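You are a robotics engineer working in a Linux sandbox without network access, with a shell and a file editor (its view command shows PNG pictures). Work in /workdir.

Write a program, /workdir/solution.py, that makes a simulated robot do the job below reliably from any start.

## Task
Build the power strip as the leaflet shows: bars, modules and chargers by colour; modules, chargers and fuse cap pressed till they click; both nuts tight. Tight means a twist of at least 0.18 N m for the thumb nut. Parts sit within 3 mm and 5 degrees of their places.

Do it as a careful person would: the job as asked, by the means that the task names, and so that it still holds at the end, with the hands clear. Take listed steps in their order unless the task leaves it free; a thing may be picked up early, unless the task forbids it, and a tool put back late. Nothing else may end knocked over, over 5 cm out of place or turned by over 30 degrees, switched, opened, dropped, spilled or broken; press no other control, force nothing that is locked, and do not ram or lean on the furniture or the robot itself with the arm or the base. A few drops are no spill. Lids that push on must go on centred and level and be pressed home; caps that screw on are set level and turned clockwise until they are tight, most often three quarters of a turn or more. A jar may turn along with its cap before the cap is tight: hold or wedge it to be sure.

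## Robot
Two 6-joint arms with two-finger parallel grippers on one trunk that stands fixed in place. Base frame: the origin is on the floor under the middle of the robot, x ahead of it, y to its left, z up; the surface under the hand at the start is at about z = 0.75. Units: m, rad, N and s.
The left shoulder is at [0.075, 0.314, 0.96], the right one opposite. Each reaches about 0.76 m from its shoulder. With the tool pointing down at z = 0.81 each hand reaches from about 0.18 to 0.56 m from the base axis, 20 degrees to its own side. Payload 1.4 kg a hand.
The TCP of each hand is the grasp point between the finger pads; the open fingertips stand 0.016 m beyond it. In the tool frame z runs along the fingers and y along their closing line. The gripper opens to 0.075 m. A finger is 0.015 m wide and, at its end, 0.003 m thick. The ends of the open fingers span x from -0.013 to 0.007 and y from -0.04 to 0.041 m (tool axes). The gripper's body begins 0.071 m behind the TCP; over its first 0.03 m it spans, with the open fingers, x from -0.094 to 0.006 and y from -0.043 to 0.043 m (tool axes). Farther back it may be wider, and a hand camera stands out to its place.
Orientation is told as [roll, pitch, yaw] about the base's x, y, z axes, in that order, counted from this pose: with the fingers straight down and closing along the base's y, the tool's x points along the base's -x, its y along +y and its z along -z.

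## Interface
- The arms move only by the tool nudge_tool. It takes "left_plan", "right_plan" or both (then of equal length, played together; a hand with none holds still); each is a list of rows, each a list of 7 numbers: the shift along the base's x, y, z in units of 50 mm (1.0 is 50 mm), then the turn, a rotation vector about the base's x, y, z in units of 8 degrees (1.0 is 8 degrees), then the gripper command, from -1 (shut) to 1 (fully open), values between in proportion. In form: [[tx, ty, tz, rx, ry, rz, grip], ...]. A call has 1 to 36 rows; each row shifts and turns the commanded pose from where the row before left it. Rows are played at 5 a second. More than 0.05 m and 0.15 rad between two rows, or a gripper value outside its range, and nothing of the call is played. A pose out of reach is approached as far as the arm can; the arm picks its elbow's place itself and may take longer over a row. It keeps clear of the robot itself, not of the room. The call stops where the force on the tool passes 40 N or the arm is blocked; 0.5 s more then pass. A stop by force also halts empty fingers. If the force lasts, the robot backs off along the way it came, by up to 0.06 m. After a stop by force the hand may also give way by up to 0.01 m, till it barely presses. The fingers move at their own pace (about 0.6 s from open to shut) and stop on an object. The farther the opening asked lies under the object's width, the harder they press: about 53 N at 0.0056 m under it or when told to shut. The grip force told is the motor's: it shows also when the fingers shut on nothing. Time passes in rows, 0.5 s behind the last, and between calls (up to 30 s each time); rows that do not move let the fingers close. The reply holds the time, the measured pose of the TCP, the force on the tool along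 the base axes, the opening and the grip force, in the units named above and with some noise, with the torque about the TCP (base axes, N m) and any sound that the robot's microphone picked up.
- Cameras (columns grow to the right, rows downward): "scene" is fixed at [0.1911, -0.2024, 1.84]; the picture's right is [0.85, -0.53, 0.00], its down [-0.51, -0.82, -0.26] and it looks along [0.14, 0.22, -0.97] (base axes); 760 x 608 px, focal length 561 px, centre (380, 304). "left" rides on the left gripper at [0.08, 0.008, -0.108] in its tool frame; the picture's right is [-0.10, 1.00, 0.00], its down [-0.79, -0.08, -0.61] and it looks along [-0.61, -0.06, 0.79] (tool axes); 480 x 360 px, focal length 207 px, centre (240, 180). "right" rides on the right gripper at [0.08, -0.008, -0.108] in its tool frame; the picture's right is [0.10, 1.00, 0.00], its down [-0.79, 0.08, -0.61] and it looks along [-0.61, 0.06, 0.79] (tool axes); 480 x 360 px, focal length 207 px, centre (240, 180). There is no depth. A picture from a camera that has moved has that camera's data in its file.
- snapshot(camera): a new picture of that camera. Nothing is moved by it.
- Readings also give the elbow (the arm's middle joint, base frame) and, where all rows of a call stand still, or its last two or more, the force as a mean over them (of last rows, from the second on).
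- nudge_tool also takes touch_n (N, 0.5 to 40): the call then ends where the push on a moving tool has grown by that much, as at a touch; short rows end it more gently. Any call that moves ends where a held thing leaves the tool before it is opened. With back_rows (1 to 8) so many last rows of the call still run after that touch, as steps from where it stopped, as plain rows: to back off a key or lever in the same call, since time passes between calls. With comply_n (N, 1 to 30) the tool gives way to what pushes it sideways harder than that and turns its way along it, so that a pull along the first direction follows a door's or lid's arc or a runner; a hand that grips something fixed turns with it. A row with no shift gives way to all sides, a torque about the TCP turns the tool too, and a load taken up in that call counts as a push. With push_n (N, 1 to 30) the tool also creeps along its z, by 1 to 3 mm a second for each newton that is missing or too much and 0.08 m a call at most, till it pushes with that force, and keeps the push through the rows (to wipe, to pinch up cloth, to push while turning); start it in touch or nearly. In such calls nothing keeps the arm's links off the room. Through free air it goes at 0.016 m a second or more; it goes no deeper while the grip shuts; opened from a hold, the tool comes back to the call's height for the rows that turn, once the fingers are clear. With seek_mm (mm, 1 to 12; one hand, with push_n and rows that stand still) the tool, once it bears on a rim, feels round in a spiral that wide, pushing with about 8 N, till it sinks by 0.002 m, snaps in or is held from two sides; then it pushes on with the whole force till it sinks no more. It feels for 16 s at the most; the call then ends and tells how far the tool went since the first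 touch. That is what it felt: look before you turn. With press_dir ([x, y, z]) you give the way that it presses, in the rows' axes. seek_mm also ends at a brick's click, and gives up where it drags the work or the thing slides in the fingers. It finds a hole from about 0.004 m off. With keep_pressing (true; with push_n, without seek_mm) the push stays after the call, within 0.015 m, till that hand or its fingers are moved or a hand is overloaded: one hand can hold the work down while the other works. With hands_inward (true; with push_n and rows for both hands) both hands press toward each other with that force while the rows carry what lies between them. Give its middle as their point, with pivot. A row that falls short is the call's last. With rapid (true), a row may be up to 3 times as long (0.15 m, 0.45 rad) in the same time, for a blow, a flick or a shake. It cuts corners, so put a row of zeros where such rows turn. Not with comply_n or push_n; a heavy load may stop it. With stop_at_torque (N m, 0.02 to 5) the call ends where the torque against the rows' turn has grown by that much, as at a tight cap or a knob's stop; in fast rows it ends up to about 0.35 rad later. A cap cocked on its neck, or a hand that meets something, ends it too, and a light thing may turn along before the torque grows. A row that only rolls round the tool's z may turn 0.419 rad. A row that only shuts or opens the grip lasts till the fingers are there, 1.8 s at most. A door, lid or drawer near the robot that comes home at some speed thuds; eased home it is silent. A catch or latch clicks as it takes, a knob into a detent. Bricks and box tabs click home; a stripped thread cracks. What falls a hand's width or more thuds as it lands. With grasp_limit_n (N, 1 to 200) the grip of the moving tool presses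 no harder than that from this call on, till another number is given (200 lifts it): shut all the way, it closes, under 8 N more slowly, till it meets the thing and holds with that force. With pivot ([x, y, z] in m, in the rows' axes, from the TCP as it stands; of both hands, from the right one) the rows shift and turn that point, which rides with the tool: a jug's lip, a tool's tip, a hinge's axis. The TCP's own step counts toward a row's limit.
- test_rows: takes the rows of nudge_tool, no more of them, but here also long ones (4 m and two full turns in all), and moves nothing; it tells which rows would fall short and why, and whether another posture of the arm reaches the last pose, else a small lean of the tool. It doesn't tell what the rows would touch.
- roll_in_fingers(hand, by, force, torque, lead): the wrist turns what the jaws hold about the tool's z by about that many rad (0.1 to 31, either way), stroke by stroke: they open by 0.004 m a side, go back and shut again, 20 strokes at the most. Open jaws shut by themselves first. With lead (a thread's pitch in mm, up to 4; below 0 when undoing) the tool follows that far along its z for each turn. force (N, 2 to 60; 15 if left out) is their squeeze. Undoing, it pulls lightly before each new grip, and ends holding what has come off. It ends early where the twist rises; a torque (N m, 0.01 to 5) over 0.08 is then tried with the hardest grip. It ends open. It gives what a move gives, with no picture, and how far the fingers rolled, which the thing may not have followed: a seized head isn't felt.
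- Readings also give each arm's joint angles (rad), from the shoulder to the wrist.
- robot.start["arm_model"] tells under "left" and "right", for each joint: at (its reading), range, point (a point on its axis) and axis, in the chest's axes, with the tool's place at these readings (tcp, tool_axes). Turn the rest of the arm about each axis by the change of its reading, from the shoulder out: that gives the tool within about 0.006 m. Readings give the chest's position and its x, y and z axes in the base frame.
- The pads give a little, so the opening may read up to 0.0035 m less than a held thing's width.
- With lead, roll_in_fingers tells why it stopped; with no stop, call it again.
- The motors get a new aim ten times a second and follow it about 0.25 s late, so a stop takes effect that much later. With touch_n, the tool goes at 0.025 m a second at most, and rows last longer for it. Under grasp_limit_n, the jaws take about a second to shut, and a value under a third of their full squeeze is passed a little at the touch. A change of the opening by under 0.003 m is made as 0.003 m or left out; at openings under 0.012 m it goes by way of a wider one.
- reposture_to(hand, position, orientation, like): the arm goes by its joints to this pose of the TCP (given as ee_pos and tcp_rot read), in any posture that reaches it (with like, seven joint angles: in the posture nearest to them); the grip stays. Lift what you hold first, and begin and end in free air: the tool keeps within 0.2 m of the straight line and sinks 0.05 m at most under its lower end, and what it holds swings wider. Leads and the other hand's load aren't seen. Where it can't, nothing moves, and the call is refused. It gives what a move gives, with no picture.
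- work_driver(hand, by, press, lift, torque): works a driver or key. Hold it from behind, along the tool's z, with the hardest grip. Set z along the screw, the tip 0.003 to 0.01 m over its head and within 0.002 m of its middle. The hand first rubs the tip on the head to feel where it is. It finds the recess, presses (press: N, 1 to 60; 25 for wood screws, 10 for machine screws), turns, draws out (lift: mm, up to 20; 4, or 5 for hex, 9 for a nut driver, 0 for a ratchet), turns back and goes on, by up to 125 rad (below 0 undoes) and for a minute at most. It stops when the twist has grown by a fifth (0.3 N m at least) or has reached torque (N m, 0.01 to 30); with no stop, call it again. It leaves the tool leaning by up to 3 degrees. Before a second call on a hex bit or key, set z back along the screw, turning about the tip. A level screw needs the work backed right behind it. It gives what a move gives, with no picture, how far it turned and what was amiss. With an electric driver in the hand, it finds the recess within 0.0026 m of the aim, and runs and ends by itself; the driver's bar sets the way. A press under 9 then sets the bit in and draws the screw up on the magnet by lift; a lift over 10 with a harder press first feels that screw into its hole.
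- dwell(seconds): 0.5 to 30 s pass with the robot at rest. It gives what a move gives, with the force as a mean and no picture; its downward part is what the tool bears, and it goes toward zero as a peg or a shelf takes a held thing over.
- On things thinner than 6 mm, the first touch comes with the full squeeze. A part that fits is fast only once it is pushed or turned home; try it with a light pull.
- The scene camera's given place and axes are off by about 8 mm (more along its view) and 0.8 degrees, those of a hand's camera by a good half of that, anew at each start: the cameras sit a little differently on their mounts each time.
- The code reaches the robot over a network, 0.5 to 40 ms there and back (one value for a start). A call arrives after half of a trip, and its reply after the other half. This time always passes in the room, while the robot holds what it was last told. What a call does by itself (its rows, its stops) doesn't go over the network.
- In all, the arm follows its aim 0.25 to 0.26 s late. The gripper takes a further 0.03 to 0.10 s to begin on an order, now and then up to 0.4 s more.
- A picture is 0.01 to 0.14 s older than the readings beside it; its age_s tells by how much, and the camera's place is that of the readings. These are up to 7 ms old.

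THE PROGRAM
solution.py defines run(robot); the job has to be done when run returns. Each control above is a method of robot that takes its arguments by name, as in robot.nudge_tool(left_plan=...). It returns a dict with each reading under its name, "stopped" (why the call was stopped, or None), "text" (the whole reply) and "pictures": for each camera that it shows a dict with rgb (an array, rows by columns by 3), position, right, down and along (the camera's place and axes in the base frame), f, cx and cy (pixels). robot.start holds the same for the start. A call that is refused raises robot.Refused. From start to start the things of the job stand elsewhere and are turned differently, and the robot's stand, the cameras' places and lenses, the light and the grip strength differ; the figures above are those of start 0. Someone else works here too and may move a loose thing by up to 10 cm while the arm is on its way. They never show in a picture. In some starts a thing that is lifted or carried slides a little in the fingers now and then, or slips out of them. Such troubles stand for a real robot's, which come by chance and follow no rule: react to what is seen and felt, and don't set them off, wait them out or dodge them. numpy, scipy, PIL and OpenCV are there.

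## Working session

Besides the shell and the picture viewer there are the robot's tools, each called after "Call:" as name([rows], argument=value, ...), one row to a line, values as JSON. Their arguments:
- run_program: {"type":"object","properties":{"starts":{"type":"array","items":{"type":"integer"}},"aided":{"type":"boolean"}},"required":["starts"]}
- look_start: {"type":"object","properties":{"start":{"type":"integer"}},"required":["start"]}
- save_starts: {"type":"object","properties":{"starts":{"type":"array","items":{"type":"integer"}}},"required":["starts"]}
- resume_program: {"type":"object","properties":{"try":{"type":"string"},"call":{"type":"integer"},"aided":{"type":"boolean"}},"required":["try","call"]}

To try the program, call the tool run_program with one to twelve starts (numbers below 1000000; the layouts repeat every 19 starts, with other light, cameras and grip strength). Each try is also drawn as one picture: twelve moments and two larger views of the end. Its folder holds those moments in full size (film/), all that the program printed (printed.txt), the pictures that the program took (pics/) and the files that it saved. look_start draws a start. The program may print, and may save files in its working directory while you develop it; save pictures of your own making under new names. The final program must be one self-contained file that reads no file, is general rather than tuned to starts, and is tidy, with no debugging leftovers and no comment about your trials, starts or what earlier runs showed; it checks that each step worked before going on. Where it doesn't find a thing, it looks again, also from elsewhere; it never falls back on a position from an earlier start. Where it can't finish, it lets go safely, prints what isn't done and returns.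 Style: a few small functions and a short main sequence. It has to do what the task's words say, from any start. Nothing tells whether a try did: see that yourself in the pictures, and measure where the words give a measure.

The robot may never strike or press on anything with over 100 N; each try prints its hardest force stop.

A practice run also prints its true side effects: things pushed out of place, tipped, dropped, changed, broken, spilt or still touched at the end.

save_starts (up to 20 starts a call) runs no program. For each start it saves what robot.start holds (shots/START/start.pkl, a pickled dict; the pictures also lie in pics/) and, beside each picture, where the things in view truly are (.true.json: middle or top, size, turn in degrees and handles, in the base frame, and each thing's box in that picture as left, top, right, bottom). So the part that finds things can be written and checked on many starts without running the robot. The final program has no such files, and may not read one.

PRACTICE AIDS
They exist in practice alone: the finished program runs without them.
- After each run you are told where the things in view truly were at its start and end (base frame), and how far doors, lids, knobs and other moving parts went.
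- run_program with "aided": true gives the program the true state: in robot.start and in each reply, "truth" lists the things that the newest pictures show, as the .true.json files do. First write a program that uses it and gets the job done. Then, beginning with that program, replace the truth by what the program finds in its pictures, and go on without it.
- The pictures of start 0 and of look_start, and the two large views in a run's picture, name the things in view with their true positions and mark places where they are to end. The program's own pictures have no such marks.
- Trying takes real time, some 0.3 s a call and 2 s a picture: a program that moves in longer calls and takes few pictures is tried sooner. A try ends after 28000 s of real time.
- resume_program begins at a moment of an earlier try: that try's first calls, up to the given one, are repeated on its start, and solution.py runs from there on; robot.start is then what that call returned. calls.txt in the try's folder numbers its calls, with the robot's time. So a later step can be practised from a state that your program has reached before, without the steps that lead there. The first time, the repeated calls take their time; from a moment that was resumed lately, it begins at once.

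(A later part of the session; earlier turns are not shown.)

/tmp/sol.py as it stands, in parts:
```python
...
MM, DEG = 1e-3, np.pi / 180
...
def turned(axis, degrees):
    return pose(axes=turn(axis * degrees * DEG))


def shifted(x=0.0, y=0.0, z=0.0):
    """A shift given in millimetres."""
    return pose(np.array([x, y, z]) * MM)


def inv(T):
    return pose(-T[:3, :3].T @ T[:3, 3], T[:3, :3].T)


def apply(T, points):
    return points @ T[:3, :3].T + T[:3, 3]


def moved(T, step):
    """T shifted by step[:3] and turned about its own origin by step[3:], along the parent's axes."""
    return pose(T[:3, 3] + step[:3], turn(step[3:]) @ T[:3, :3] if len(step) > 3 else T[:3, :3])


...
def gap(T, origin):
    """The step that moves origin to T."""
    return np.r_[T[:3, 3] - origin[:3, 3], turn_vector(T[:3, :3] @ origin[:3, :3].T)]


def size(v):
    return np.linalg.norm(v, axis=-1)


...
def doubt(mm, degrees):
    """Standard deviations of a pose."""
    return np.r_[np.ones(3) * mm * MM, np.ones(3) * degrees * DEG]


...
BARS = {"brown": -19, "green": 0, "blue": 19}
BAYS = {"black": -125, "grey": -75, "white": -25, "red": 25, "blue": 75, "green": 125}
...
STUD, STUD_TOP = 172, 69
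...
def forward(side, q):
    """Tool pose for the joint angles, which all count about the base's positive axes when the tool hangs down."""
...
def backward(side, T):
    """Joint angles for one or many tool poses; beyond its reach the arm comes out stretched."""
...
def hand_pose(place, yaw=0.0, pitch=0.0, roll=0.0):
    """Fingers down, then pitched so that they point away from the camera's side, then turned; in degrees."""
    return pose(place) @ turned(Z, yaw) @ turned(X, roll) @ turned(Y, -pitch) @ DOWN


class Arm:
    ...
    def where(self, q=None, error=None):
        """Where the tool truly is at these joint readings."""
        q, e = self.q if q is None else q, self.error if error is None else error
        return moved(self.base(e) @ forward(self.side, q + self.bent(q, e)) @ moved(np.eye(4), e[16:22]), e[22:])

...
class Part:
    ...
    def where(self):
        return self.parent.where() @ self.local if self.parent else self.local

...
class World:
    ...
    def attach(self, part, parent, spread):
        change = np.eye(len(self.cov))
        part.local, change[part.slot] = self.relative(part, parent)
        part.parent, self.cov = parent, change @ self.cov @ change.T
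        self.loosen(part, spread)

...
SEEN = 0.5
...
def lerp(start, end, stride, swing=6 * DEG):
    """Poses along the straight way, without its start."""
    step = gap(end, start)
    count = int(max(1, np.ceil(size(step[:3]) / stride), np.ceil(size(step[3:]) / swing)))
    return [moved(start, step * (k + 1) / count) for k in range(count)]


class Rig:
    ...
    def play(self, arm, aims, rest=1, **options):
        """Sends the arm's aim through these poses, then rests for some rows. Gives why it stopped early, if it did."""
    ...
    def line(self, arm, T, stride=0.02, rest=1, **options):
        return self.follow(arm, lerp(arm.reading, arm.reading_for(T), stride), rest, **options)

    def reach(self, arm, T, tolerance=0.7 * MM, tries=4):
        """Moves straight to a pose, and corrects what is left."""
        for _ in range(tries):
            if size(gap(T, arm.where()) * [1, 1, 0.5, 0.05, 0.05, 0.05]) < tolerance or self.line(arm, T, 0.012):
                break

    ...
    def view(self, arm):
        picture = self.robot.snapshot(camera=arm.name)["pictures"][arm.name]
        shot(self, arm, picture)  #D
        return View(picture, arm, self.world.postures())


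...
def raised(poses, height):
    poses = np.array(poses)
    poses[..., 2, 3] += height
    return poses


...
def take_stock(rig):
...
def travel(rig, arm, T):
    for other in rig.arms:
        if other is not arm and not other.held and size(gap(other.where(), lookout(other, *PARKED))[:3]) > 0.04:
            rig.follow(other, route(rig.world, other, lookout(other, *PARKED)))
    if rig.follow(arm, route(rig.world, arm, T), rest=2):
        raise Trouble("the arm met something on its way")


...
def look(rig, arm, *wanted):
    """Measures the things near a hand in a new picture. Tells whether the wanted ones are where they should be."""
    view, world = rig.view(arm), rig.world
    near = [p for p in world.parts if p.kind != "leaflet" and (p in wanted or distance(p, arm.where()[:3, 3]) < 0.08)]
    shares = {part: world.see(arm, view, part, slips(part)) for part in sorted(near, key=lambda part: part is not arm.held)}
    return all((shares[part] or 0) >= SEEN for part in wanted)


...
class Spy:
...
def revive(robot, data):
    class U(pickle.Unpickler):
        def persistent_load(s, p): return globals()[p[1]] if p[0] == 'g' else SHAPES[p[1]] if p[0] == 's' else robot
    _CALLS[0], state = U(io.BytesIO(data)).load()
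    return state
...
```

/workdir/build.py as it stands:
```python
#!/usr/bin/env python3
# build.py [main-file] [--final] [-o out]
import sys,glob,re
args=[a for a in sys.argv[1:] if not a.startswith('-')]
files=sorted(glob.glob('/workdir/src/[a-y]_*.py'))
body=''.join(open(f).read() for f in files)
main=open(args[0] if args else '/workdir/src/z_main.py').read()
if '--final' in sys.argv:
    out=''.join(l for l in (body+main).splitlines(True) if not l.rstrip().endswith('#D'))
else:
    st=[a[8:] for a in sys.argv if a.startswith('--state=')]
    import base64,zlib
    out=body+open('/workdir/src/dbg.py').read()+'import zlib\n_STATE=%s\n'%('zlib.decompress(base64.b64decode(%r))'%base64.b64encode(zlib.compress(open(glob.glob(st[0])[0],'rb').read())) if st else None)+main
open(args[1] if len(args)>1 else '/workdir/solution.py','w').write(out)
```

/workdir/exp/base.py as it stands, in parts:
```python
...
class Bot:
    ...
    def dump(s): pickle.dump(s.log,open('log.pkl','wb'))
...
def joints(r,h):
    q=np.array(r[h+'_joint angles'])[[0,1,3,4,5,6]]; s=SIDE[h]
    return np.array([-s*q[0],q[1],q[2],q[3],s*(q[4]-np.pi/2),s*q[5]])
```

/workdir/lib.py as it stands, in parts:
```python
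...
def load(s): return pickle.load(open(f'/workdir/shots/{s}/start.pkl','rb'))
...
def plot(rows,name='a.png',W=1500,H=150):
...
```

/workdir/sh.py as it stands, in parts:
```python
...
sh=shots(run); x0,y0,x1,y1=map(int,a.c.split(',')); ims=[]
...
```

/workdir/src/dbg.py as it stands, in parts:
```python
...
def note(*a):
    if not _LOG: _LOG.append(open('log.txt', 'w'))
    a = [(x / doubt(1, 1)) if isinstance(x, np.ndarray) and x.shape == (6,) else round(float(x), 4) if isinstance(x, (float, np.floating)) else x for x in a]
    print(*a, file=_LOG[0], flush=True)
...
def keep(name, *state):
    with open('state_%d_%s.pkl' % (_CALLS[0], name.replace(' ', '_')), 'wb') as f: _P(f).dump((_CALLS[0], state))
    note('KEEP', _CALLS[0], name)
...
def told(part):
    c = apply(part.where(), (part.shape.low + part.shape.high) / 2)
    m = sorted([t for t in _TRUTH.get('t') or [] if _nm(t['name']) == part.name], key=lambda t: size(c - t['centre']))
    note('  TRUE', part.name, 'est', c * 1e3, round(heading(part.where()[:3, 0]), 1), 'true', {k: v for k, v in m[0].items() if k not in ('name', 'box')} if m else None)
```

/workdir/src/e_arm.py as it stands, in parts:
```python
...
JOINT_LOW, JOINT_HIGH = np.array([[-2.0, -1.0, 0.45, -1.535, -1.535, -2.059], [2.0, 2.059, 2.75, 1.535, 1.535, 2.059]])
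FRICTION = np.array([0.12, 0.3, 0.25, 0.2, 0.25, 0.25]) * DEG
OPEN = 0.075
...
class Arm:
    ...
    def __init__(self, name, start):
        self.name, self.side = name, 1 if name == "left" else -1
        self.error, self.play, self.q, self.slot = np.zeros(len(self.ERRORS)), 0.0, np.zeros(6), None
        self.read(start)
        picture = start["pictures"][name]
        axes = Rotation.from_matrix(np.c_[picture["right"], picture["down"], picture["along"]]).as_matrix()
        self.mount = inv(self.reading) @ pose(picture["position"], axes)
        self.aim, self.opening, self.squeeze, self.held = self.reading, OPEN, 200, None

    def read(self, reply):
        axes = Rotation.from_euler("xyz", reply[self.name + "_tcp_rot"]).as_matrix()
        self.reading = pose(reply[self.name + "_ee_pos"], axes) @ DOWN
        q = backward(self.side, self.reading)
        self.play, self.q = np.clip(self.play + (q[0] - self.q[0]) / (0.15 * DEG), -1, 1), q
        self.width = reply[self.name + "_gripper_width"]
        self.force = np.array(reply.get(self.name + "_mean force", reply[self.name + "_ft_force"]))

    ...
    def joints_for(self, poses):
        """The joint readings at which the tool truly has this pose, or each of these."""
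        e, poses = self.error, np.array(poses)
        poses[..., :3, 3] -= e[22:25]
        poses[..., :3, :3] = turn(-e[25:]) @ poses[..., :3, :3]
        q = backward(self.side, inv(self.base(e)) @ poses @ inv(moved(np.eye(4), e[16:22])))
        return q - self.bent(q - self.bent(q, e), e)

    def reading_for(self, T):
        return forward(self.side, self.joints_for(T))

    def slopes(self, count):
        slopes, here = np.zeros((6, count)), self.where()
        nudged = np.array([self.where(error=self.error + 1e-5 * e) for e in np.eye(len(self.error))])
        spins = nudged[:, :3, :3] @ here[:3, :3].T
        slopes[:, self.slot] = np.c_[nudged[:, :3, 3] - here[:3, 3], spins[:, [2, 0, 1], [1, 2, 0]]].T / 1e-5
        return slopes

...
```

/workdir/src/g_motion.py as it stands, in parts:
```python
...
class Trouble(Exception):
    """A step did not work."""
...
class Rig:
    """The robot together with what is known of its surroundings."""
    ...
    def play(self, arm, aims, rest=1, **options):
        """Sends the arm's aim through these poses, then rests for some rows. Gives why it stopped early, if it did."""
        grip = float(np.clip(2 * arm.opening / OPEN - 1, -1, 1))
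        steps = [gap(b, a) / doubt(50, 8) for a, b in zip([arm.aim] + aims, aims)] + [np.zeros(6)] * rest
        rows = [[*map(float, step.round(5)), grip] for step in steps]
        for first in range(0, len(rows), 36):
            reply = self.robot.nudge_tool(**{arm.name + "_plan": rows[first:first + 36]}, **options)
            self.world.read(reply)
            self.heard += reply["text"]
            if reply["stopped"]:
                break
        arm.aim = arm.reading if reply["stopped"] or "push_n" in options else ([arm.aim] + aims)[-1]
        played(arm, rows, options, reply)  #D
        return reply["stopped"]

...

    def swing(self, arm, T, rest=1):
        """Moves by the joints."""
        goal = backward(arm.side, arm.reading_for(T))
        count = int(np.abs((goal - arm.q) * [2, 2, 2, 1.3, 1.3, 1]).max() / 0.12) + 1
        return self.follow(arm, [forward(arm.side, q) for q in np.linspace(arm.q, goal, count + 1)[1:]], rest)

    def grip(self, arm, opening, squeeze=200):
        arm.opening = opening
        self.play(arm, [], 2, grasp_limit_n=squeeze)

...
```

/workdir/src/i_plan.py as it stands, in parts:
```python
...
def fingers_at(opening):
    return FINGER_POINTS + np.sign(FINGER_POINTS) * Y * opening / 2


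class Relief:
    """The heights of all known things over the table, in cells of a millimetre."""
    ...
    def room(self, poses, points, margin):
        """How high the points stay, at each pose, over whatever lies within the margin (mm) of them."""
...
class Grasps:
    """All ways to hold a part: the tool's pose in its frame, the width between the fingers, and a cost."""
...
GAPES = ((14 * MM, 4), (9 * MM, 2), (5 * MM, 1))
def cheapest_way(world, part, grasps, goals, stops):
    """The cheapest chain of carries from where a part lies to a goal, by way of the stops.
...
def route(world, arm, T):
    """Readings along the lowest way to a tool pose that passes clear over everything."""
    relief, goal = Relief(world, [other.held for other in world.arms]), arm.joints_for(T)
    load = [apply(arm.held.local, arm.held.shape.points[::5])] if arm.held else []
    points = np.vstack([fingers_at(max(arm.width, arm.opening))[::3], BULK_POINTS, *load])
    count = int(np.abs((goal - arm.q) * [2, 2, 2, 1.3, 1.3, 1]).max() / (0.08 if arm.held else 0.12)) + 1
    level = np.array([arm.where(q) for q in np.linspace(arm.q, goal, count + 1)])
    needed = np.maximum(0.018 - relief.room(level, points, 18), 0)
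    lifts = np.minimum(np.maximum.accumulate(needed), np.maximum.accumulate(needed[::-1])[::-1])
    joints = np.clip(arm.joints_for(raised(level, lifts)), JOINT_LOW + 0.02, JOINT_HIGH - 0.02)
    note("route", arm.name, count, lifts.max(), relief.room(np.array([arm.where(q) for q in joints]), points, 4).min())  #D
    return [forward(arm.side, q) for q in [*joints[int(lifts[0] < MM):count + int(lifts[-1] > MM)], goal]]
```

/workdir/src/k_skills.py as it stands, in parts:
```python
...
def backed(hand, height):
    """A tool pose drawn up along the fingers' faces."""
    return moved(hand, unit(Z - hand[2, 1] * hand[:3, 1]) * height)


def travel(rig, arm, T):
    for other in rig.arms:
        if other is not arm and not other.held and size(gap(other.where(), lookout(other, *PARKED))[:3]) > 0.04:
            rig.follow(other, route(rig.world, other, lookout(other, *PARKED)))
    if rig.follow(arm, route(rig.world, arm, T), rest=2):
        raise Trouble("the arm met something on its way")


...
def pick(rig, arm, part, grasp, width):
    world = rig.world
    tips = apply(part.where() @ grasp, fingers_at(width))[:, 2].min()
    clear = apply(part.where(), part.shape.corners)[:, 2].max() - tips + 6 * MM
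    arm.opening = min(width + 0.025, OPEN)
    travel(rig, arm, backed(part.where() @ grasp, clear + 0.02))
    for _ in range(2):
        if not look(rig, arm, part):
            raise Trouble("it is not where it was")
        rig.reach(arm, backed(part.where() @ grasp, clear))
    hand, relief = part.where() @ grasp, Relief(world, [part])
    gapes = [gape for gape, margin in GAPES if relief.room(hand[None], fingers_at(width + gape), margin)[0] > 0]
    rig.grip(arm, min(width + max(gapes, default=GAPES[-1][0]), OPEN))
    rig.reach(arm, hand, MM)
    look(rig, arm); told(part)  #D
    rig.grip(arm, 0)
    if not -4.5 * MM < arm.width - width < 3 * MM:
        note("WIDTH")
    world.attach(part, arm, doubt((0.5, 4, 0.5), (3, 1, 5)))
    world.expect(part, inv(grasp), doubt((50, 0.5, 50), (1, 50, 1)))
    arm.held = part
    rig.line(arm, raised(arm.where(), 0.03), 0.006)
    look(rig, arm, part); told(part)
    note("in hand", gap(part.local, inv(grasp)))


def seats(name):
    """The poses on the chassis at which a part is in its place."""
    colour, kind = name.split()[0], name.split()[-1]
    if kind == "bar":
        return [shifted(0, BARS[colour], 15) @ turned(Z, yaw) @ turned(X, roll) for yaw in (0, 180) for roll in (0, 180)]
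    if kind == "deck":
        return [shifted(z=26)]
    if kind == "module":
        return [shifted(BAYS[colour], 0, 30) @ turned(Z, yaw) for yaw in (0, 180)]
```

```bash
cd /workdir && export OMP_NUM_THREADS=1 OPENBLAS_NUM_THREADS=1; cat > t21.py <<'EOF'
from t11 import *
import glob
D=pickle.load(open(sorted(glob.glob('runs/*/D.pkl'))[-1],'rb'))
r0=D[4]['rd']
for d in D[3:]: print(gap(d['rd'],r0)/doubt(1,1),'lag',gap(d['aim'],d['rd'])/doubt(1,1),d['F'],d['T']*100,list(d['o'].items())[:1] or '', 'STOP' if 'stopped' in d['text'] else '')
print(D[-3]['text'])
EOF
python3 t21.py | sed -E 's/ +/ /g'
```

```text
[-1.1 -0.3 0.4 0.2 0.1 -0.1] lag [ 0.9 -0.4 2.3 -0.3 -0.2 0.1] [-0.2 0.4 -0.1] [ 0. 1. -3.] 
[0. 0. 0. 0. 0. 0.] lag [-0.5 0.7 0.7 -0.3 0.2 -0. ] [ 0.9 -0.3 0.6] [2. 0. 1.] 
[-0.5 0.4 -1.7 0. 0. 0. ] lag [-0. 0.3 0.4 -0.3 0.2 -0. ] [ 0.5 -0.4 0.2] [ 2. -3. 1.] 
[ 0.3 -0.1 -1.8 -0.1 -0.1 0. ] lag [-0.8 0.8 -1.5 -0.2 0.3 -0. ] [ 0.5 -0.1 0.1] [1. 4. 1.] 
[ 0.2 -0.4 -2.8 -0.2 -0.2 0. ] lag [-0.7 1.1 -2.5 -0.2 0.5 -0. ] [ 0.4 -0.2 0.1] [ 2. -1. -2.] 
[ 0.8 -0.6 -3.6 -0.3 -0.3 0. ] lag [-1.3 1.3 -3.7 -0. 0.5 -0. ] [-0.4 0.2 0.3] [ 3. -1. -2.] 
[ 0.7 -0.5 -5.6 -0.3 -0.3 0. ] lag [-1.2 1.2 -3.7 -0. 0.5 -0. ] [-0.4 0.7 0.2] [ 2. 2. -1.] 
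[ 0.9 -1.6 -6.1 -0.5 -0.5 -0.1] lag [-1.4 2.3 -5.2 0.2 0.8 0.1] [ 0.4 -0.3 0.7] [-1. 1. 2.] 
[ 0.3 -0.2 -9.5 -0.2 -0.2 0. ] lag [-0.8 0.9 -3.8 -0.1 0.4 -0. ] [-0.5 0.6 1.8] [-2. 1. -1.] 
[ 0.3 -0.3 -9.6 -0.2 -0.2 0. ] lag [-0.8 1. -5.7 -0.1 0.4 -0. ] [-0.1 0.3 2.1] [-1. 3. -4.] 
[ 0.3 -0.3 -9.7 -0.2 -0.2 0. ] lag [-0.8 1. -7.6 -0.1 0.4 -0. ] [-0.5 0.2 2.5] [-1. 2. 1.] 
[ 0.2 -0.4 -9.8 -0.2 -0.2 0. ] lag [-0.7 1.1 -9.5 -0.1 0.4 -0. ] [-1.7 1. 3.2] [ 0. 0. -1.] 
[ 0.1 -0.6 -9.9 -0.2 -0.2 -0.1] lag [ -0.6 1.3 -11.4 -0.1 0.4 0.1] [-1.2 0.7 4.2] [ 3. 1. -1.] 
[ 0.1 -0.3 -10.1 -0.2 -0.2 0. ] lag [ -0.6 1. -13.2 -0.1 0.4 -0. ] [-2.2 1. 5.3] [1. 1. 6.] 
[ 0. -0.4 -10.1 -0.2 -0.2 0. ] lag [ -0.5 1.1 -15.2 -0.1 0.4 -0. ] [-1.4 0.8 5.9] [-1. 5. 1.] 
[ 0.1 -0.2 -10.3 -0.2 -0.2 0. ] lag [ -0.6 0.9 -17. -0.1 0.4 -0. ] [-2.3 1. 6.5] [ 3. 0. -4.] 
[ 0.1 -0.2 -10.3 -0.2 -0.2 0. ] lag [ -0.6 0.9 -19. -0.1 0.4 -0. ] [-1.6 0.1 6.8] [ 3. 7. -3.] 
[ 0.1 -0.2 -10.3 -0.2 -0.2 0. ] lag [ -0.6 0.9 -19. -0.1 0.4 -0. ] [-1.4 0.6 7.4] [1. 8. 4.] 
[ 0.1 -0.2 -10.3 -0.2 -0.2 0. ] lag [ -0.6 0.9 -19. -0.1 0.4 -0. ] [-1.3 0.4 7.3] [ 2. 4. -1.] 
[ 0.1 -0.3 -10.3 -0.2 -0.2 0. ] lag [ -0.6 1. -17. -0.1 0.4 -0. ] [-0.9 0.2 6.9] [4. 3. 1.] 
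[ 0.1 -0.3 -10.2 -0.2 -0.2 0. ] lag [ -0.6 1. -15.1 -0.1 0.4 -0. ] [-1. 0. 6.9] [ 4. 3. -1.] 
[ 0.4 0.1 -10.1 -0.2 -0.2 0. ] lag [ -0.9 0.6 -13.2 -0.1 0.4 -0. ] [-1.2 -0.2 5.9] [7. 4. 0.] 
[ 0.2 -0.2 -9.9 -0.2 -0.2 0. ] lag [ -0.7 0.9 -11.4 -0.1 0.4 -0. ] [-1. -0. 5.6] [7. 5. 1.] 
[ 0.3 0. -9.8 -0.2 -0.2 0. ] lag [-0.8 0.7 -9.5 -0.1 0.4 -0. ] [-1.3 -0.3 4.6] [0. 3. 1.] 
[ 0.3 -0.1 -9.7 -0.2 -0.2 0. ] lag [-0.8 0.8 -7.6 -0.1 0.4 -0. ] [-1.1 -0.3 3.6] [-1. 1. 0.] 
[ 0.2 -0.2 -9.7 -0.2 -0.2 0. ] lag [-0.7 0.9 -5.6 -0.1 0.4 -0. ] [-0.3 -0.5 3.2] [7. 0. 4.] 
[ 0. -0.3 -9.5 -0.2 -0.2 0. ] lag [-0.5 1. -3.8 -0.1 0.4 -0. ] [-0.9 0.7 0.2] [ 1. -2. 3.] 
[ 0.9 -0.4 -9.3 -0.2 -0.2 0. ] lag [-1.4 1.1 -2. -0.1 0.4 -0. ] [-0.6 0.7 -0.3] [2. 0. 2.] 
[ 0.5 -0.8 -9.1 -0.2 -0.2 -0.1] lag [-1. 1.5 -0.2 -0.1 0.4 0.1] [-0.1 0.1 -0.4] [-3. -1. -2.] 
[ 0.8 -0.7 -8.4 -0.2 -0.2 0. ] lag [-1.3 1.4 1.1 -0.1 0.4 -0. ] [-1. 0.7 -0.1] [ 2. 2. -1.] 
[ 0.2 0.5 -7.8 0. 0. 0. ] lag [-0.7 0.2 2.5 -0.3 0.2 -0. ] [-0.6 0.3 -0.3] [-4. 0. 2.] 
[-0.2 0.5 -6.2 0.1 0.1 0. ] lag [-0.3 0.2 2.9 -0.4 0.1 -0. ] [ 0.8 -0.9 -0.4] [ 0. -1. 4.] 
[-0.7 0.7 -4.9 0.1 0.1 0. ] lag [ 0.2 0. 3.6 -0.4 0.1 -0. ] [ 0.3 -0.3 -0.5] [-3. -3. 4.] 
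[-0.5 0.1 -1.6 -0. 0. -0.1] lag [-0. 0.6 2.3 -0.3 0.2 0.1] [ 0.1 -0.5 -0.3] [-4. -4. 2.] 
[ 0. 0.2 -0.5 0. 0. 0. ] lag [ 1.1 -0. 3.1 -0.4 0.2 0.1] [-1.1 1.1 -0.8] [3. 3. 0.] 
[ 2.5 -2.1 -9.9 -0.4 -0.4 0. ] lag [0. 0. 0. 0. 0. 0.] [-0.7 0.5 2.7] [4. 2. 0.] [('push_n', 5)] 
[ 2.5 -2.1 -9.9 -0.4 -0.4 0. ] lag [0. 0. 0. 0. 0. 0.] [-0.7 0.1 4.4] [ 4. 3. -1.] 
[ 2.5 -2.1 -9.9 -0.4 -0.4 0. ] lag [0. 0. 0. 0. 0. 0.] [-1.1 0.1 4.5] [ 4. 5. -3.] 
[ 2.9 -1.6 -10. -0.4 -0.4 0. ] lag [-0.4 -0.5 0.2 0. 0. 0. ] [-1. -0.4 5.9] [5. 3. 1.] 
[ 2.7 -1.8 -10. -0.4 -0.4 0. ] lag [-0.2 -0.3 0.3 0. 0. 0. ] [ 0.2 -0.7 5.7] [8. 5. 0.] 
[ 2.7 -1.8 -9.8 -0.5 -0.4 0. ] lag [-0.2 -0.3 2.1 0.1 0. 0. ] [ 0.5 -1.2 4.7] [3. 3. 1.] 
[ 2.6 -1.9 -9.7 -0.5 -0.4 0. ] lag [-0.1 -0.2 4. 0.1 0. 0. ] [-0.4 -0.7 3.7] [ 5. 2. -2.] 
[ 2.8 -1.5 -9.8 -0.5 -0.4 0.1] lag [-0.3 -0.6 6.1 0.1 0. -0.1] [-0.2 -0.3 3.4] [3. 1. 0.] 
[ 2.8 -1.5 -9.7 -0.5 -0.4 0.1] lag [-0.3 -0.6 8. 0.1 0. -0.1] [-0.2 -0.4 2.6] [1. 0. 0.] 
[ 2.8 -1.5 -9.6 -0.5 -0.4 0.1] lag [-0.3 -0.6 9.9 0.1 0. -0.1] [-0.1 -0.6 1.6] [-1. -1. 3.] 
[ 2.7 -1.4 -9.4 -0.5 -0.4 0.1] lag [-0.2 -0.7 11.7 0.1 0. -0.1] [ 0. -0.9 0.6] [-1. -1. 2.] 
[ 2.4 -1.3 -9.4 -0.4 -0.4 -0.1] lag [ 0.1 -0.8 13.7 0. 0. 0.1] [-0. 0.1 -0.1] [1. 0. 2.] 
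[ 2.7 -1.5 -11.7 -0.1 -0.5 0.1] lag [0. 0. 0. 0. 0. 0.] [-2.1 0.8 9.9] [9. 7. 3.] [('push_n', 15)] 
[ 2.8 -1.5 -11.5 -0.1 -0.5 0.1] lag [-0.1 0. -0.2 0. 0. 0. ] [-3.1 1. 15.1] [ 7. 7. -1.] 
[ 2.8 -1.5 -11.5 -0.1 -0.5 0.1] lag [-0.1 0. -0.2 0. 0. 0. ] [-3.4 0.9 15. ] [6. 9. 1.] 
[ 2.3 -1.2 -11.5 0.1 -0.5 0.2] lag [ 0.4 -0.3 -0.1 -0.3 -0. -0.1] [-3. 0.9 13.8] [5. 9. 2.] 
[ 2.3 -1.2 -11.5 0.1 -0.5 0.2] lag [ 0.4 -0.3 0. -0.3 -0. -0.1] [-3.4 0.8 13.5] [9. 6. 2.] 
[ 2.3 -1.2 -11.4 0.2 -0.4 0.2] lag [ 0.4 -0.3 1.9 -0.3 -0.1 -0.1] [-3.1 0.7 13.1] [9. 9. 0.] 
[ 2.4 -1.2 -11.3 0.2 -0.4 0.2] lag [ 0.3 -0.3 3.8 -0.3 -0.1 -0.1] [-2. -0. 13.2] [ 2. 5. -1.] 
[ 2.4 -1.1 -10.9 0.1 -0.4 0.2] lag [ 0.3 -0.4 5.4 -0.3 -0.1 -0.1] [-1.9 -0.3 13. ] [5. 5. 0.] 
[ 2.4 -1.1 -10.9 0.1 -0.4 0.2] lag [ 0.3 -0.4 7.4 -0.3 -0.1 -0.1] [-2.3 -0.3 12.4] [ 4. 3. -2.] 
[ 2.4 -1.1 -10.7 0.1 -0.4 0.2] lag [ 0.3 -0.4 9.2 -0.3 -0.1 -0.1] [-1.8 -0.8 11.1] [5. 7. 2.] 
[ 2.4 -1.1 -10.6 0.1 -0.4 0.2] lag [ 0.3 -0.4 11.1 -0.3 -0.1 -0.1] [-1.8 -0.7 10.3] [5. 1. 1.] 
[ 2.4 -1.1 -10.4 0.1 -0.5 0.2] lag [ 0.3 -0.4 12.9 -0.3 -0. -0.1] [-0.3 -1.4 9.3] [5. 7. 6.] 
[ 0.5 0.8 -9.2 0.4 0.2 0.3] lag [0. 0. 0. 0. 0. 0.] [ 0.1 0.4 -0.1] [0. 2. 1.] [('touch_n', 4)] STOP
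[ 0.6 0.9 -9.3 0.4 0.1 0.2] lag [-0.1 -0.1 0.1 -0. 0.1 0.1] [-0.8 0.5 0.2] [ 6. -1. -1.] 
[ 1.9 -0.7 -2.8 -0.7 0.2 -0.1] lag [-0.1 1.3 5.3 0.3 -0. 0.2] [ 0.4 -0.7 0.2] [-1. -2. 1.] 
clock: 184.0
left_ee_pos: [0.3845, 0.049, 0.7759]
left_tcp_rot: [0.018, 0.007, -1.508]
left_ft_force: [0.1, 0.4, -0.1]
left_ft_torque: [0.0, 0.02, 0.01]
left_gripper_width: 0.0
left_grip_force: 43.8
left_joint angles: [0.74, 0.841, 0.0, 1.466, 0.827, 1.588, -0.768]
left_elbow: [0.22, 0.1542, 1.136]
right_ee_pos: [0.2604, -0.4795, 0.9501]
right_tcp_rot: [-0.014, 0.018, -0.292]
right_ft_force: [0.1, 0.8, -0.2]
right_ft_torque: [0.0, -0.02, -0.01]
right_gripper_width: 0.015
right_grip_force: 0.1
right_joint angles: [-0.66, 0.159, 0.0, 1.775, 1.22, 1.59, -0.368]
right_elbow: [0.1089, -0.3381, 1.221]
left joints allow a turn about the tool's z of: [1.222, -2.967]
chest position: [0.0001, 0.0001, 0.9601]
chest axes: [[1.0, 0.0, 0.0], [0.0, 1.0, 0.0], [0.0, 0.0, 1.0]]
stopped in row 4 (left hand): the force on the tool changed by as much as was asked; the commanded pose now lies on the row's line, as far along as the tool got
```

```bash
cd /workdir && export OMP_NUM_THREADS=1 OPENBLAS_NUM_THREADS=1; cat > exp/e9.py <<'EOF'
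def run(robot):
    robot=Spy(robot)
    rig,kit=revive(robot,_STATE); ch=rig.chassis; arm=rig.arms[0]
    D=[]; global played
    p0=played
    def played(a,rows,o,r):
        p0(a,rows,o,r); D.append(dict(aim=a.aim.copy(),rd=a.reading.copy(),F=a.force.copy(),T=np.array(r['left_ft_torque']),o=o,rows=rows,text=r['text']))
    arm.opening=0
    c=apply(ch.where(),np.array([-.08,0,.006+.015]))
    T=hand_pose(c+[0,0,.005],-87)
    travel(rig,arm,T); look(rig,arm); rig.reach(arm,T)
    rig.play(arm,lerp(arm.aim,raised(arm.aim,-.06),.005),3); q0=backward(1,arm.aim); rig.view(arm)
    for j in range(6):
        for d in (1,2,1,0,-1,-2,-1,0):
            if rig.play(arm,[forward(1,q0+np.eye(6)[j]*d*DEG*(.7,1,1,1,1,1)[j])],3): break
    rig.line(arm,T); rig.view(arm)
    pickle.dump(D,open('D.pkl','wb'))
EOF
python3 build.py exp/e9.py '--state=runs/009_start21/state_48*'
```

```text
(no output)
```

Call:
resume_program(try="009_start21", call=48)

```text
start 21: the program ran to its end; ended at 173 s after 57 calls; force stops 0; side effects: rail base is still touched; picture: runs/014_start21/film.png
truly, at the start (base frame, m): strip chassis middle [0.388, -0.029, 0.784], turned -87.0 degrees; brown bus bar middle [0.496, 0.162, 0.761], turned -87.0 degrees; green bus bar middle [0.529, 0.164, 0.761], turned -87.0 degrees; blue bus bar middle [0.463, 0.16, 0.761], turned -87.0 degrees; module deck middle [0.541, -0.195, 0.766], turned -94.0 degrees; face plate middle [0.253, -0.08, 0.764], turned -82.0 degrees; end block middle [0.358, -0.256, 0.761], turned -93.0 degrees; end block middle [0.331, -0.453, 0.76], turned 4.0 degrees; cartridge fuse middle [0.398, 0.307, 0.769], turned -87.0 degrees; fuse module middle [0.246, 0.267, 0.766], turned -74.0 degrees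; lamp module middle [0.314, 0.272, 0.765], turned -81.0 degrees; white socket module middle [0.227, 0.366, 0.764], turned 22.0 degrees; red socket module middle [0.399, 0.227, 0.764], turned -87.0 degrees; blue socket module middle [0.248, 0.178, 0.764], turned 59.0 degrees; usb module middle [0.414, 0.467, 0.764], turned 73.0 degrees; thumb nut middle [0.296, -0.369, 0.758], turned -33.0 degrees
truly, at the end (base frame, m): strip chassis middle [0.388, -0.029, 0.784], turned -87.0 degrees; brown bus bar middle [0.496, 0.162, 0.761], turned -87.0 degrees; green bus bar middle [0.529, 0.164, 0.761], turned -87.0 degrees; blue bus bar middle [0.463, 0.16, 0.761], turned -87.0 degrees; module deck middle [0.541, -0.195, 0.766], turned -94.0 degrees; face plate middle [0.253, -0.08, 0.764], turned -82.0 degrees; end block middle [0.358, -0.256, 0.761], turned -93.0 degrees; end block middle [0.331, -0.453, 0.76], turned 4.0 degrees; fuse module middle [0.246, 0.267, 0.766], turned -74.0 degrees; lamp module middle [0.314, 0.272, 0.765], turned -81.0 degrees; white socket module middle [0.227, 0.366, 0.764], turned 22.0 degrees; red socket module middle [0.399, 0.227, 0.764], turned -87.0 degrees; blue socket module middle [0.248, 0.178, 0.764], turned 59.0 degrees; usb module middle [0.414, 0.467, 0.764], turned 73.0 degrees; thumb nut middle [0.296, -0.369, 0.758], turned -33.0 degrees; thumb nut middle [0.438, -0.291, 0.758], turned -173.0 degrees
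```

```bash
cd /workdir && export OMP_NUM_THREADS=1 OPENBLAS_NUM_THREADS=1; cat > t21.py <<'EOF'
from t11 import *
import glob
D=sum([pickle.load(open(f,'rb'))[3:k] for f,k in zip(sorted(glob.glob('runs/*/D.pkl'))[-2:],(36,-1))],[])
L=[];Tq=[]
for d in D:
    q=backward(1,d['rd']); J=np.array([gap(forward(1,q+1e-5*e),forward(1,q)) for e in np.eye(6)])/1e-5
    L.append(backward(1,d['aim'])-q); Tq.append(-J@np.r_[d['F'],d['T']])
L=np.array(L);Tq=np.array(Tq); rows=[]
for j in range(6):
    k=np.polyfit(L[:,j],Tq[:,j],1); print(j,k); rows.append((str(j),[Tq[:,j],np.polyval(k,L[:,j])]))
plot(rows)
EOF
python3 t21.py; python3 sh.py 014 1 2 -f | grep chassis
```

```text
0 [77.8 -0. ]
1 [84.3 -0.1]
2 [68.8 -0.2]
3 [ 9.1 -0.1]
4 [10.2  0. ]
5 [ 7.3 -0. ]
see left chassis 500 0.76 False [ 0.7 -2.1  1.9 -0.1  0.2 -0. ]
see left chassis 500 0.77 False [-0.7  0.3  0.   0.1  0.2  0.1]
```

View /workdir/v/a.png

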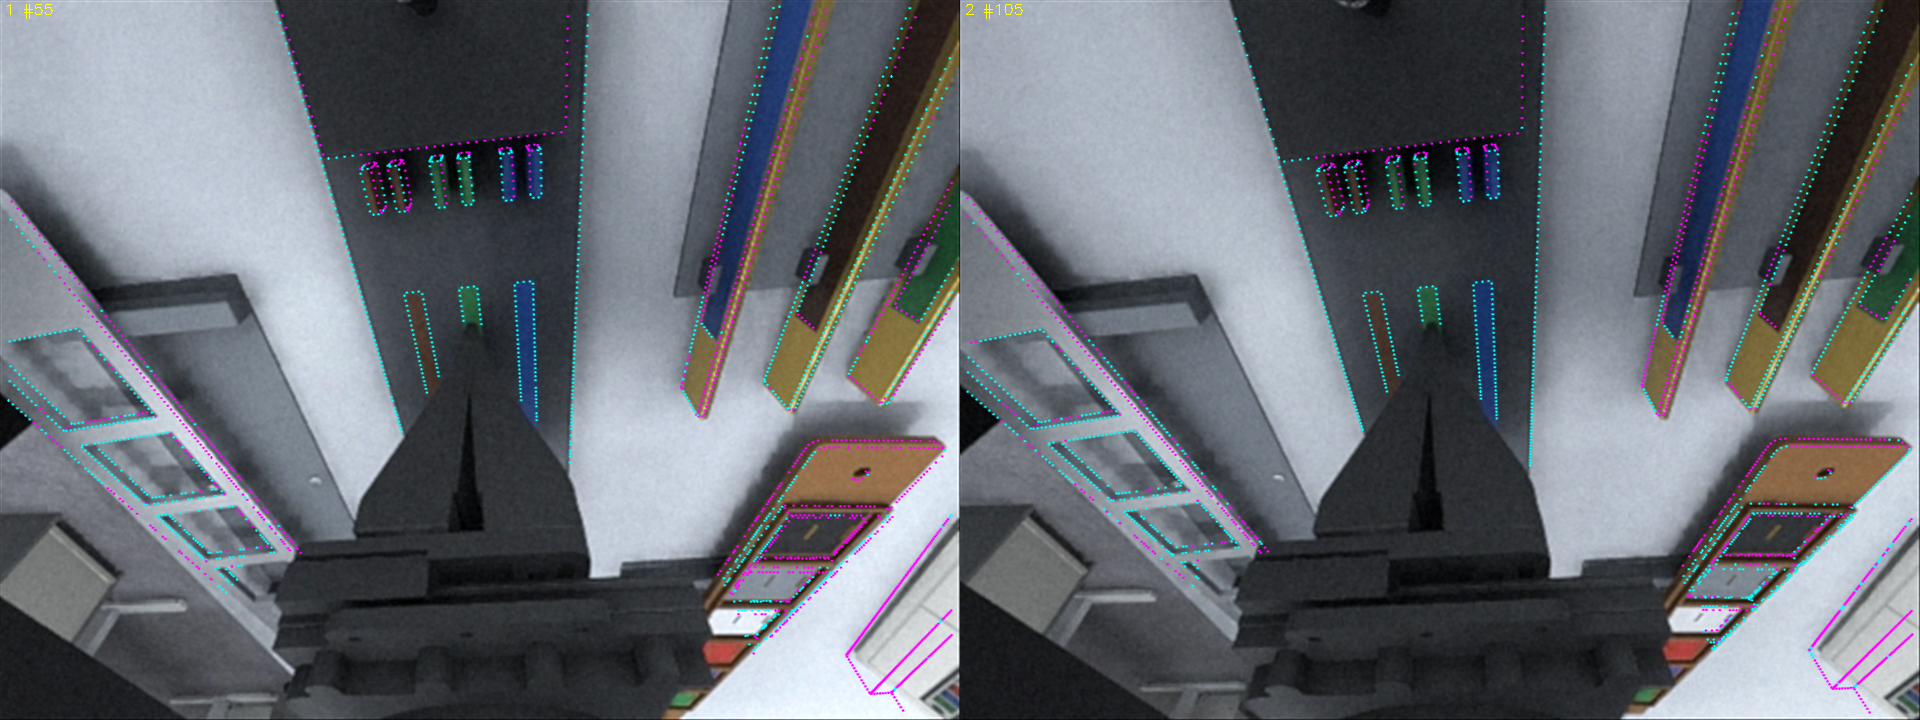

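```bash
cd /workdir
python3 - <<'EOF'
p='/workdir/src/e_arm.py'; s=open(p).read()
s=s.replace('''FRICTION = np.array([0.12, 0.3, 0.25, 0.2, 0.25, 0.25]) * DEG''','''FRICTION, STIFFNESS = np.array([0.13, 0.35, 0.3, 0.25, 0.25, 0.27]) * DEG, np.array([80, 80, 80, 10, 10, 10])''')
s=s.replace("self.aim, self.opening, self.squeeze, self.held = self.reading, OPEN, 200, None","self.aim, self.trim, self.opening, self.held = self.reading, np.zeros(6), OPEN, None")
s=s.replace('''    def slopes(self, count):
        slopes, here''','''    def strain(self, wrench):
        """How far the soft joints must be aimed ahead for the tool to exert this force and torque."""
        return np.array([gap(forward(self.side, self.q + 1e-5 * e), forward(self.side, self.q)) for e in np.eye(6)]) / 1e-5 @ wrench / STIFFNESS

    def slopes(self, count):
        slopes, here''')
open(p,'w').write(s)
p='/workdir/src/g_motion.py'; s=open(p).read()
a=s.index('        arm.aim = arm.reading if'); b=s.index('    def swing')
s=s[:a]+'''        arm.aim, arm.trim = (arm.reading, np.zeros(6)) if reply["stopped"] else (([arm.aim] + aims)[-1], arm.trim)
        played(arm, rows, options, reply)  #D
        return reply["stopped"]

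    def follow(self, arm, joints, rest=1, press=0.0, learn=0.5):
        """Moves through these joint angles, aiming ahead by what friction takes and by a downward push in newtons."""
        aims, way, strain = [arm.aim], 0, arm.strain(np.r_[-press * Z, 0, 0, 0])
        for before, q in zip([arm.q, *joints], joints):
            way = np.clip(way + (q - before) / (0.5 * FRICTION), -1, 1)
            aims += lerp(aims[-1], forward(arm.side, q + arm.trim + way * FRICTION + strain), 0.012 if press else 0.049, 0.149)
        if self.play(arm, aims[1:], rest):
            raise Trouble("the arm was stopped")
        missed = moved(arm.reading, learn * gap(forward(arm.side, joints[-1]), arm.reading))
        arm.trim = np.clip(arm.trim + backward(arm.side, missed) - arm.q, -4 * DEG, 4 * DEG)

    def line(self, arm, T, stride=0.012, **options):
        self.follow(arm, arm.joints_for(lerp(arm.where(), T, stride)), **options)

    def reach(self, arm, T, tolerance=0.8 * MM):
        """Moves straight to a pose, and corrects what is left."""
        for _ in range(4):
            if size(gap(T, arm.where()) * [1, 1, 0.5, 0.05, 0.05, 0.05]) > tolerance:
                self.line(arm, T)
                note("  miss", gap(arm.where(), T))  #D

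'''+s[b:]
a=s.index('        goal = backward(arm.side, arm.reading_for(T))'); b=s.index('    def grip')
s=s[:a]+'''        goal = arm.joints_for(T)
        count = int(np.abs((goal - arm.q) * [2, 2, 2, 1.3, 1.3, 1]).max() / 0.12) + 1
        self.follow(arm, np.linspace(arm.q, goal, count + 1)[1:], rest)

'''+s[b:]
open(p,'w').write(s)
p='/workdir/src/i_plan.py'; s=open(p).read()
s=s.replace("return [forward(arm.side, q) for q in [*joints[int(lifts[0] < MM):count + int(lifts[-1] > MM)], goal]]","return [*joints[int(lifts[0] < MM):count + int(lifts[-1] > MM)], goal]")
open(p,'w').write(s)
p='/workdir/src/k_skills.py'; s=open(p).read()
s=s.replace('''    if rig.follow(arm, route(rig.world, arm, T), rest=2):
        raise Trouble("the arm met something on its way")''','''    rig.follow(arm, route(rig.world, arm, T), rest=2)''')
s=s[:s.index('def seats')]+'''# ---------------------------------------------------------------- putting in place

# For each kind: its height in place, how far above that it meets the rim that it must pass (mm), and the pushes that seat it (N).
FITS = {"bar": (15, 9, [8]), "deck": (26, 43, [4]), "module": (30, 5, [12, 20, 27, 33]), "block": (30, 39, [4]),
        "plate": (50, 19, [6]), "nut": (54, 15, [2]), "fuse": (42, 20, [4]), "cap": (58, 16, [12, 20, 27, 33]),
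        "charger": (58, 16, [12, 20, 27, 33])}


def seats(part, end=0):
    """The poses on the chassis at which a part is in its place."""
    colour = "black" if part.kind in ("fuse", "cap") else part.name.split()[0]
    x, y = (0, BARS[colour]) if part.kind == "bar" else (BAYS.get(colour, end * STUD), 0)
    yaws = range(0, 360, {"deck": 360, "nut": 15, "fuse": 15, "cap": 15}.get(part.kind, 180))
    rolls = (0, 180) if part.kind == "bar" else (0,)
    return [shifted(x, y, FITS[part.kind][0]) @ turned(Z, yaw) @ turned(X, roll) for yaw in yaws for roll in rolls]


def offset(rig, part, seat):
    return gap(inv(rig.chassis.where()) @ part.where(), seat)


def holding_at(rig, part, seat, step):
    """The tool pose that holds a part this step away from its seat."""
    return rig.chassis.where() @ moved(seat, np.array(step)) @ inv(part.local)


def line_up(rig, arm, seat, rim):
    part = arm.held
    travel(rig, arm, holding_at(rig, part, seat, Z * (rim + 0.025)))
    for height in (14, 8, 4, 2):
        if not look(rig, arm, part, rig.chassis):
            note("NOT SEEN")
        rig.line(arm, holding_at(rig, part, seat, Z * (rim + height * MM)))
        note("  off", offset(rig, part, seat))  #D


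def work_in(rig, arm, seat, depth):
    """Slides the held part about under a light push, ever wider, until it has sunk to this height over its seat."""
    part = arm.held
    for attempt in range(40):
        if attempt % 4 == 0:
            look(rig, arm)
        off = offset(rig, part, seat)
        if off[2] < depth:
            return True
        wander = 0.35 * MM * np.sqrt(max(attempt - 1, 0)) * np.array([np.cos(2.4 * attempt), np.sin(2.4 * attempt), 4 * np.sin(1.3 * attempt)])
        target = holding_at(rig, part, seat, [*wander[:2], off[2] - 2 * MM, 0, 0, wander[2]])
        rig.line(arm, target, press=1.5, learn=np.array([0.6, 0.6, 0, 0, 0, 0.6]))
        note("  off", offset(rig, part, seat), wander * 1e3)  #D
    return False


def press_home(rig, arm, pushes):
    here, rig.heard = arm.q, ""
    for push in pushes:
        rig.follow(arm, [here], rest=2, press=push, learn=0)
        if "click" in rig.heard:
            break
    rig.follow(arm, [arm.q], press=1, learn=0)
    return "click" in rig.heard


def let_go(rig, arm, parent):
    part, world = arm.held, rig.world
    relief = Relief(world, [part])
    gapes = [gape for gape, margin in GAPES if relief.room(arm.where()[None], fingers_at(arm.width + gape), margin)[0] > 0]
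    world.attach(part, parent, doubt(0.7, 0.5))
    arm.held = None
    rig.grip(arm, min(arm.width + max(gapes, default=GAPES[-1][0]) + MM, OPEN))
    rig.line(arm, backed(arm.where(), 0.045))


def fit(rig, arm, seat):
    part = arm.held
    _, rim, pushes = FITS[part.kind]
    line_up(rig, arm, seat, rim * MM)
    if not work_in(rig, arm, seat, (rim - min(0.55 * rim, 8)) * MM):
        raise Trouble("it does not go in")
    rig.line(arm, holding_at(rig, part, seat, Z * 0), 0.005, press=1, learn=0)
    note("  off", offset(rig, part, seat))  #D
    clicked = press_home(rig, arm, pushes)
    look(rig, arm)
    note("PRESSED", clicked, offset(rig, part, seat))  #D
    let_go(rig, arm, rig.chassis)
    seen = look(rig, arm, part)
    note("PLACED", part.name, seen, offset(rig, part, seat)); told(part); told(rig.chassis)  #D


def install(rig, part, end=0):
    grasps, places = Grasps(part), seats(part, end)
    cost, (arm, grasp, goal) = cheapest_way(rig.world, part, grasps, [rig.chassis.where() @ seat for seat in places], [])
    pick(rig, arm, part, grasps.poses[grasp], grasps.widths[grasp])
    fit(rig, arm, places[goal])


'''
s=s.replace('''    if not -4.5 * MM < arm.width - width < 3 * MM:
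        note("WIDTH")''','''    if not -4.5 * MM < arm.width - width < 3 * MM:
        note("WIDTH", arm.width, width)''')
open(p,'w').write(s)
EOF
cat > src/z_main.py <<'EOF'
ORDER = ["brown bar", "green bar", "blue bar", "deck", *[c + " module" for c in BAYS], "end block", "end block", "face plate"]


def run(robot):
    robot = Spy(robot)
    if _STATE: rig, kit, *k = revive(robot, _STATE)
    else: rig = Rig(robot); kit = take_stock(rig); k = []; keep('stock', rig, kit, 0)
    for a in rig.arms: a.__dict__.setdefault('trim', np.zeros(6))
    for i, name in enumerate(ORDER):
        if k and i < k[0]: continue
        part = [p for p in kit if p.name == name and p.parent is None][0]
        note('=====', name)
        install(rig, part, (1 if ORDER[i - 1] != name else -1) if name == "end block" else 0)
        keep(name, rig, kit, i + 1)
EOF
python3 build.py src/z_main.py '--state=runs/009_start21/state_48*'
```

```text
(no output)
```

Call:
resume_program(try="009_start21", call=48, aided=true)

```text
start 21: the program crashed; ended at 192 s after 104 calls; force stops 0; side effects: rail bar green is still touched; picture: runs/015_start21/film.png
truly, at the start (base frame, m): strip chassis middle [0.388, -0.029, 0.784], turned -87.0 degrees; brown bus bar middle [0.496, 0.162, 0.761], turned -87.0 degrees; green bus bar middle [0.529, 0.164, 0.761], turned -87.0 degrees; blue bus bar middle [0.463, 0.16, 0.761], turned -87.0 degrees; module deck middle [0.541, -0.195, 0.766], turned -94.0 degrees; face plate middle [0.253, -0.08, 0.764], turned -82.0 degrees; end block middle [0.358, -0.256, 0.761], turned -93.0 degrees; end block middle [0.331, -0.453, 0.76], turned 4.0 degrees; cartridge fuse middle [0.398, 0.307, 0.769], turned -87.0 degrees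; fuse module middle [0.246, 0.267, 0.766], turned -74.0 degrees; lamp module middle [0.314, 0.272, 0.765], turned -81.0 degrees; white socket module middle [0.227, 0.366, 0.764], turned 22.0 degrees; red socket module middle [0.399, 0.227, 0.764], turned -87.0 degrees; blue socket module middle [0.248, 0.178, 0.764], turned 59.0 degrees; usb module middle [0.414, 0.467, 0.764], turned 73.0 degrees; thumb nut middle [0.296, -0.369, 0.758], turned -33.0 degrees
truly, at the end (base frame, m): strip chassis middle [0.388, -0.029, 0.784], turned -87.0 degrees; brown bus bar middle [0.369, -0.031, 0.767], turned -87.0 degrees; green bus bar middle [0.389, -0.029, 0.771], turned -86.0 degrees; blue bus bar middle [0.463, 0.16, 0.761], turned -87.0 degrees; module deck middle [0.541, -0.195, 0.766], turned -94.0 degrees; face plate middle [0.253, -0.08, 0.764], turned -82.0 degrees; end block middle [0.358, -0.256, 0.761], turned -93.0 degrees; end block middle [0.331, -0.453, 0.76], turned 4.0 degrees; white socket module middle [0.227, 0.366, 0.764], turned 22.0 degrees; red socket module middle [0.399, 0.227, 0.764], turned -87.0 degrees; blue socket module middle [0.248, 0.178, 0.764], turned 59.0 degrees; usb module middle [0.414, 0.467, 0.764], turned 73.0 degrees; thumb nut middle [0.296, -0.369, 0.758], turned -33.0 degrees; thumb nut middle [0.438, -0.291, 0.758], turned -173.0 degrees; fuse cap middle [0.571, 0.257, 0.762], turned 107.0 degrees; white test charger middle [0.492, -0.507, 0.761], turned -33.0 degrees
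Traceback (most recent call last):
  File "solution.py", line 1426, in run
    install(rig, part, (1 if ORDER[i - 1] != name else -1) if name == "end block" else 0)
    ~~~~~~~^^^^^^^^^^^^^^^^^^^^^^^^^^^^^^^^^^^^^^^^^^^^^^^^^^^^^^^^^^^^^^^^^^^^^^^^^^^^^^
  File "solution.py", line 1357, in install
    fit(rig, arm, places[goal])
    ~~~^^^^^^^^^^^^^^^^^^^^^^^^
  File "solution.py", line 1342, in fit
    raise Trouble("it does not go in")
<run_path>.Trouble: it does not go in
```

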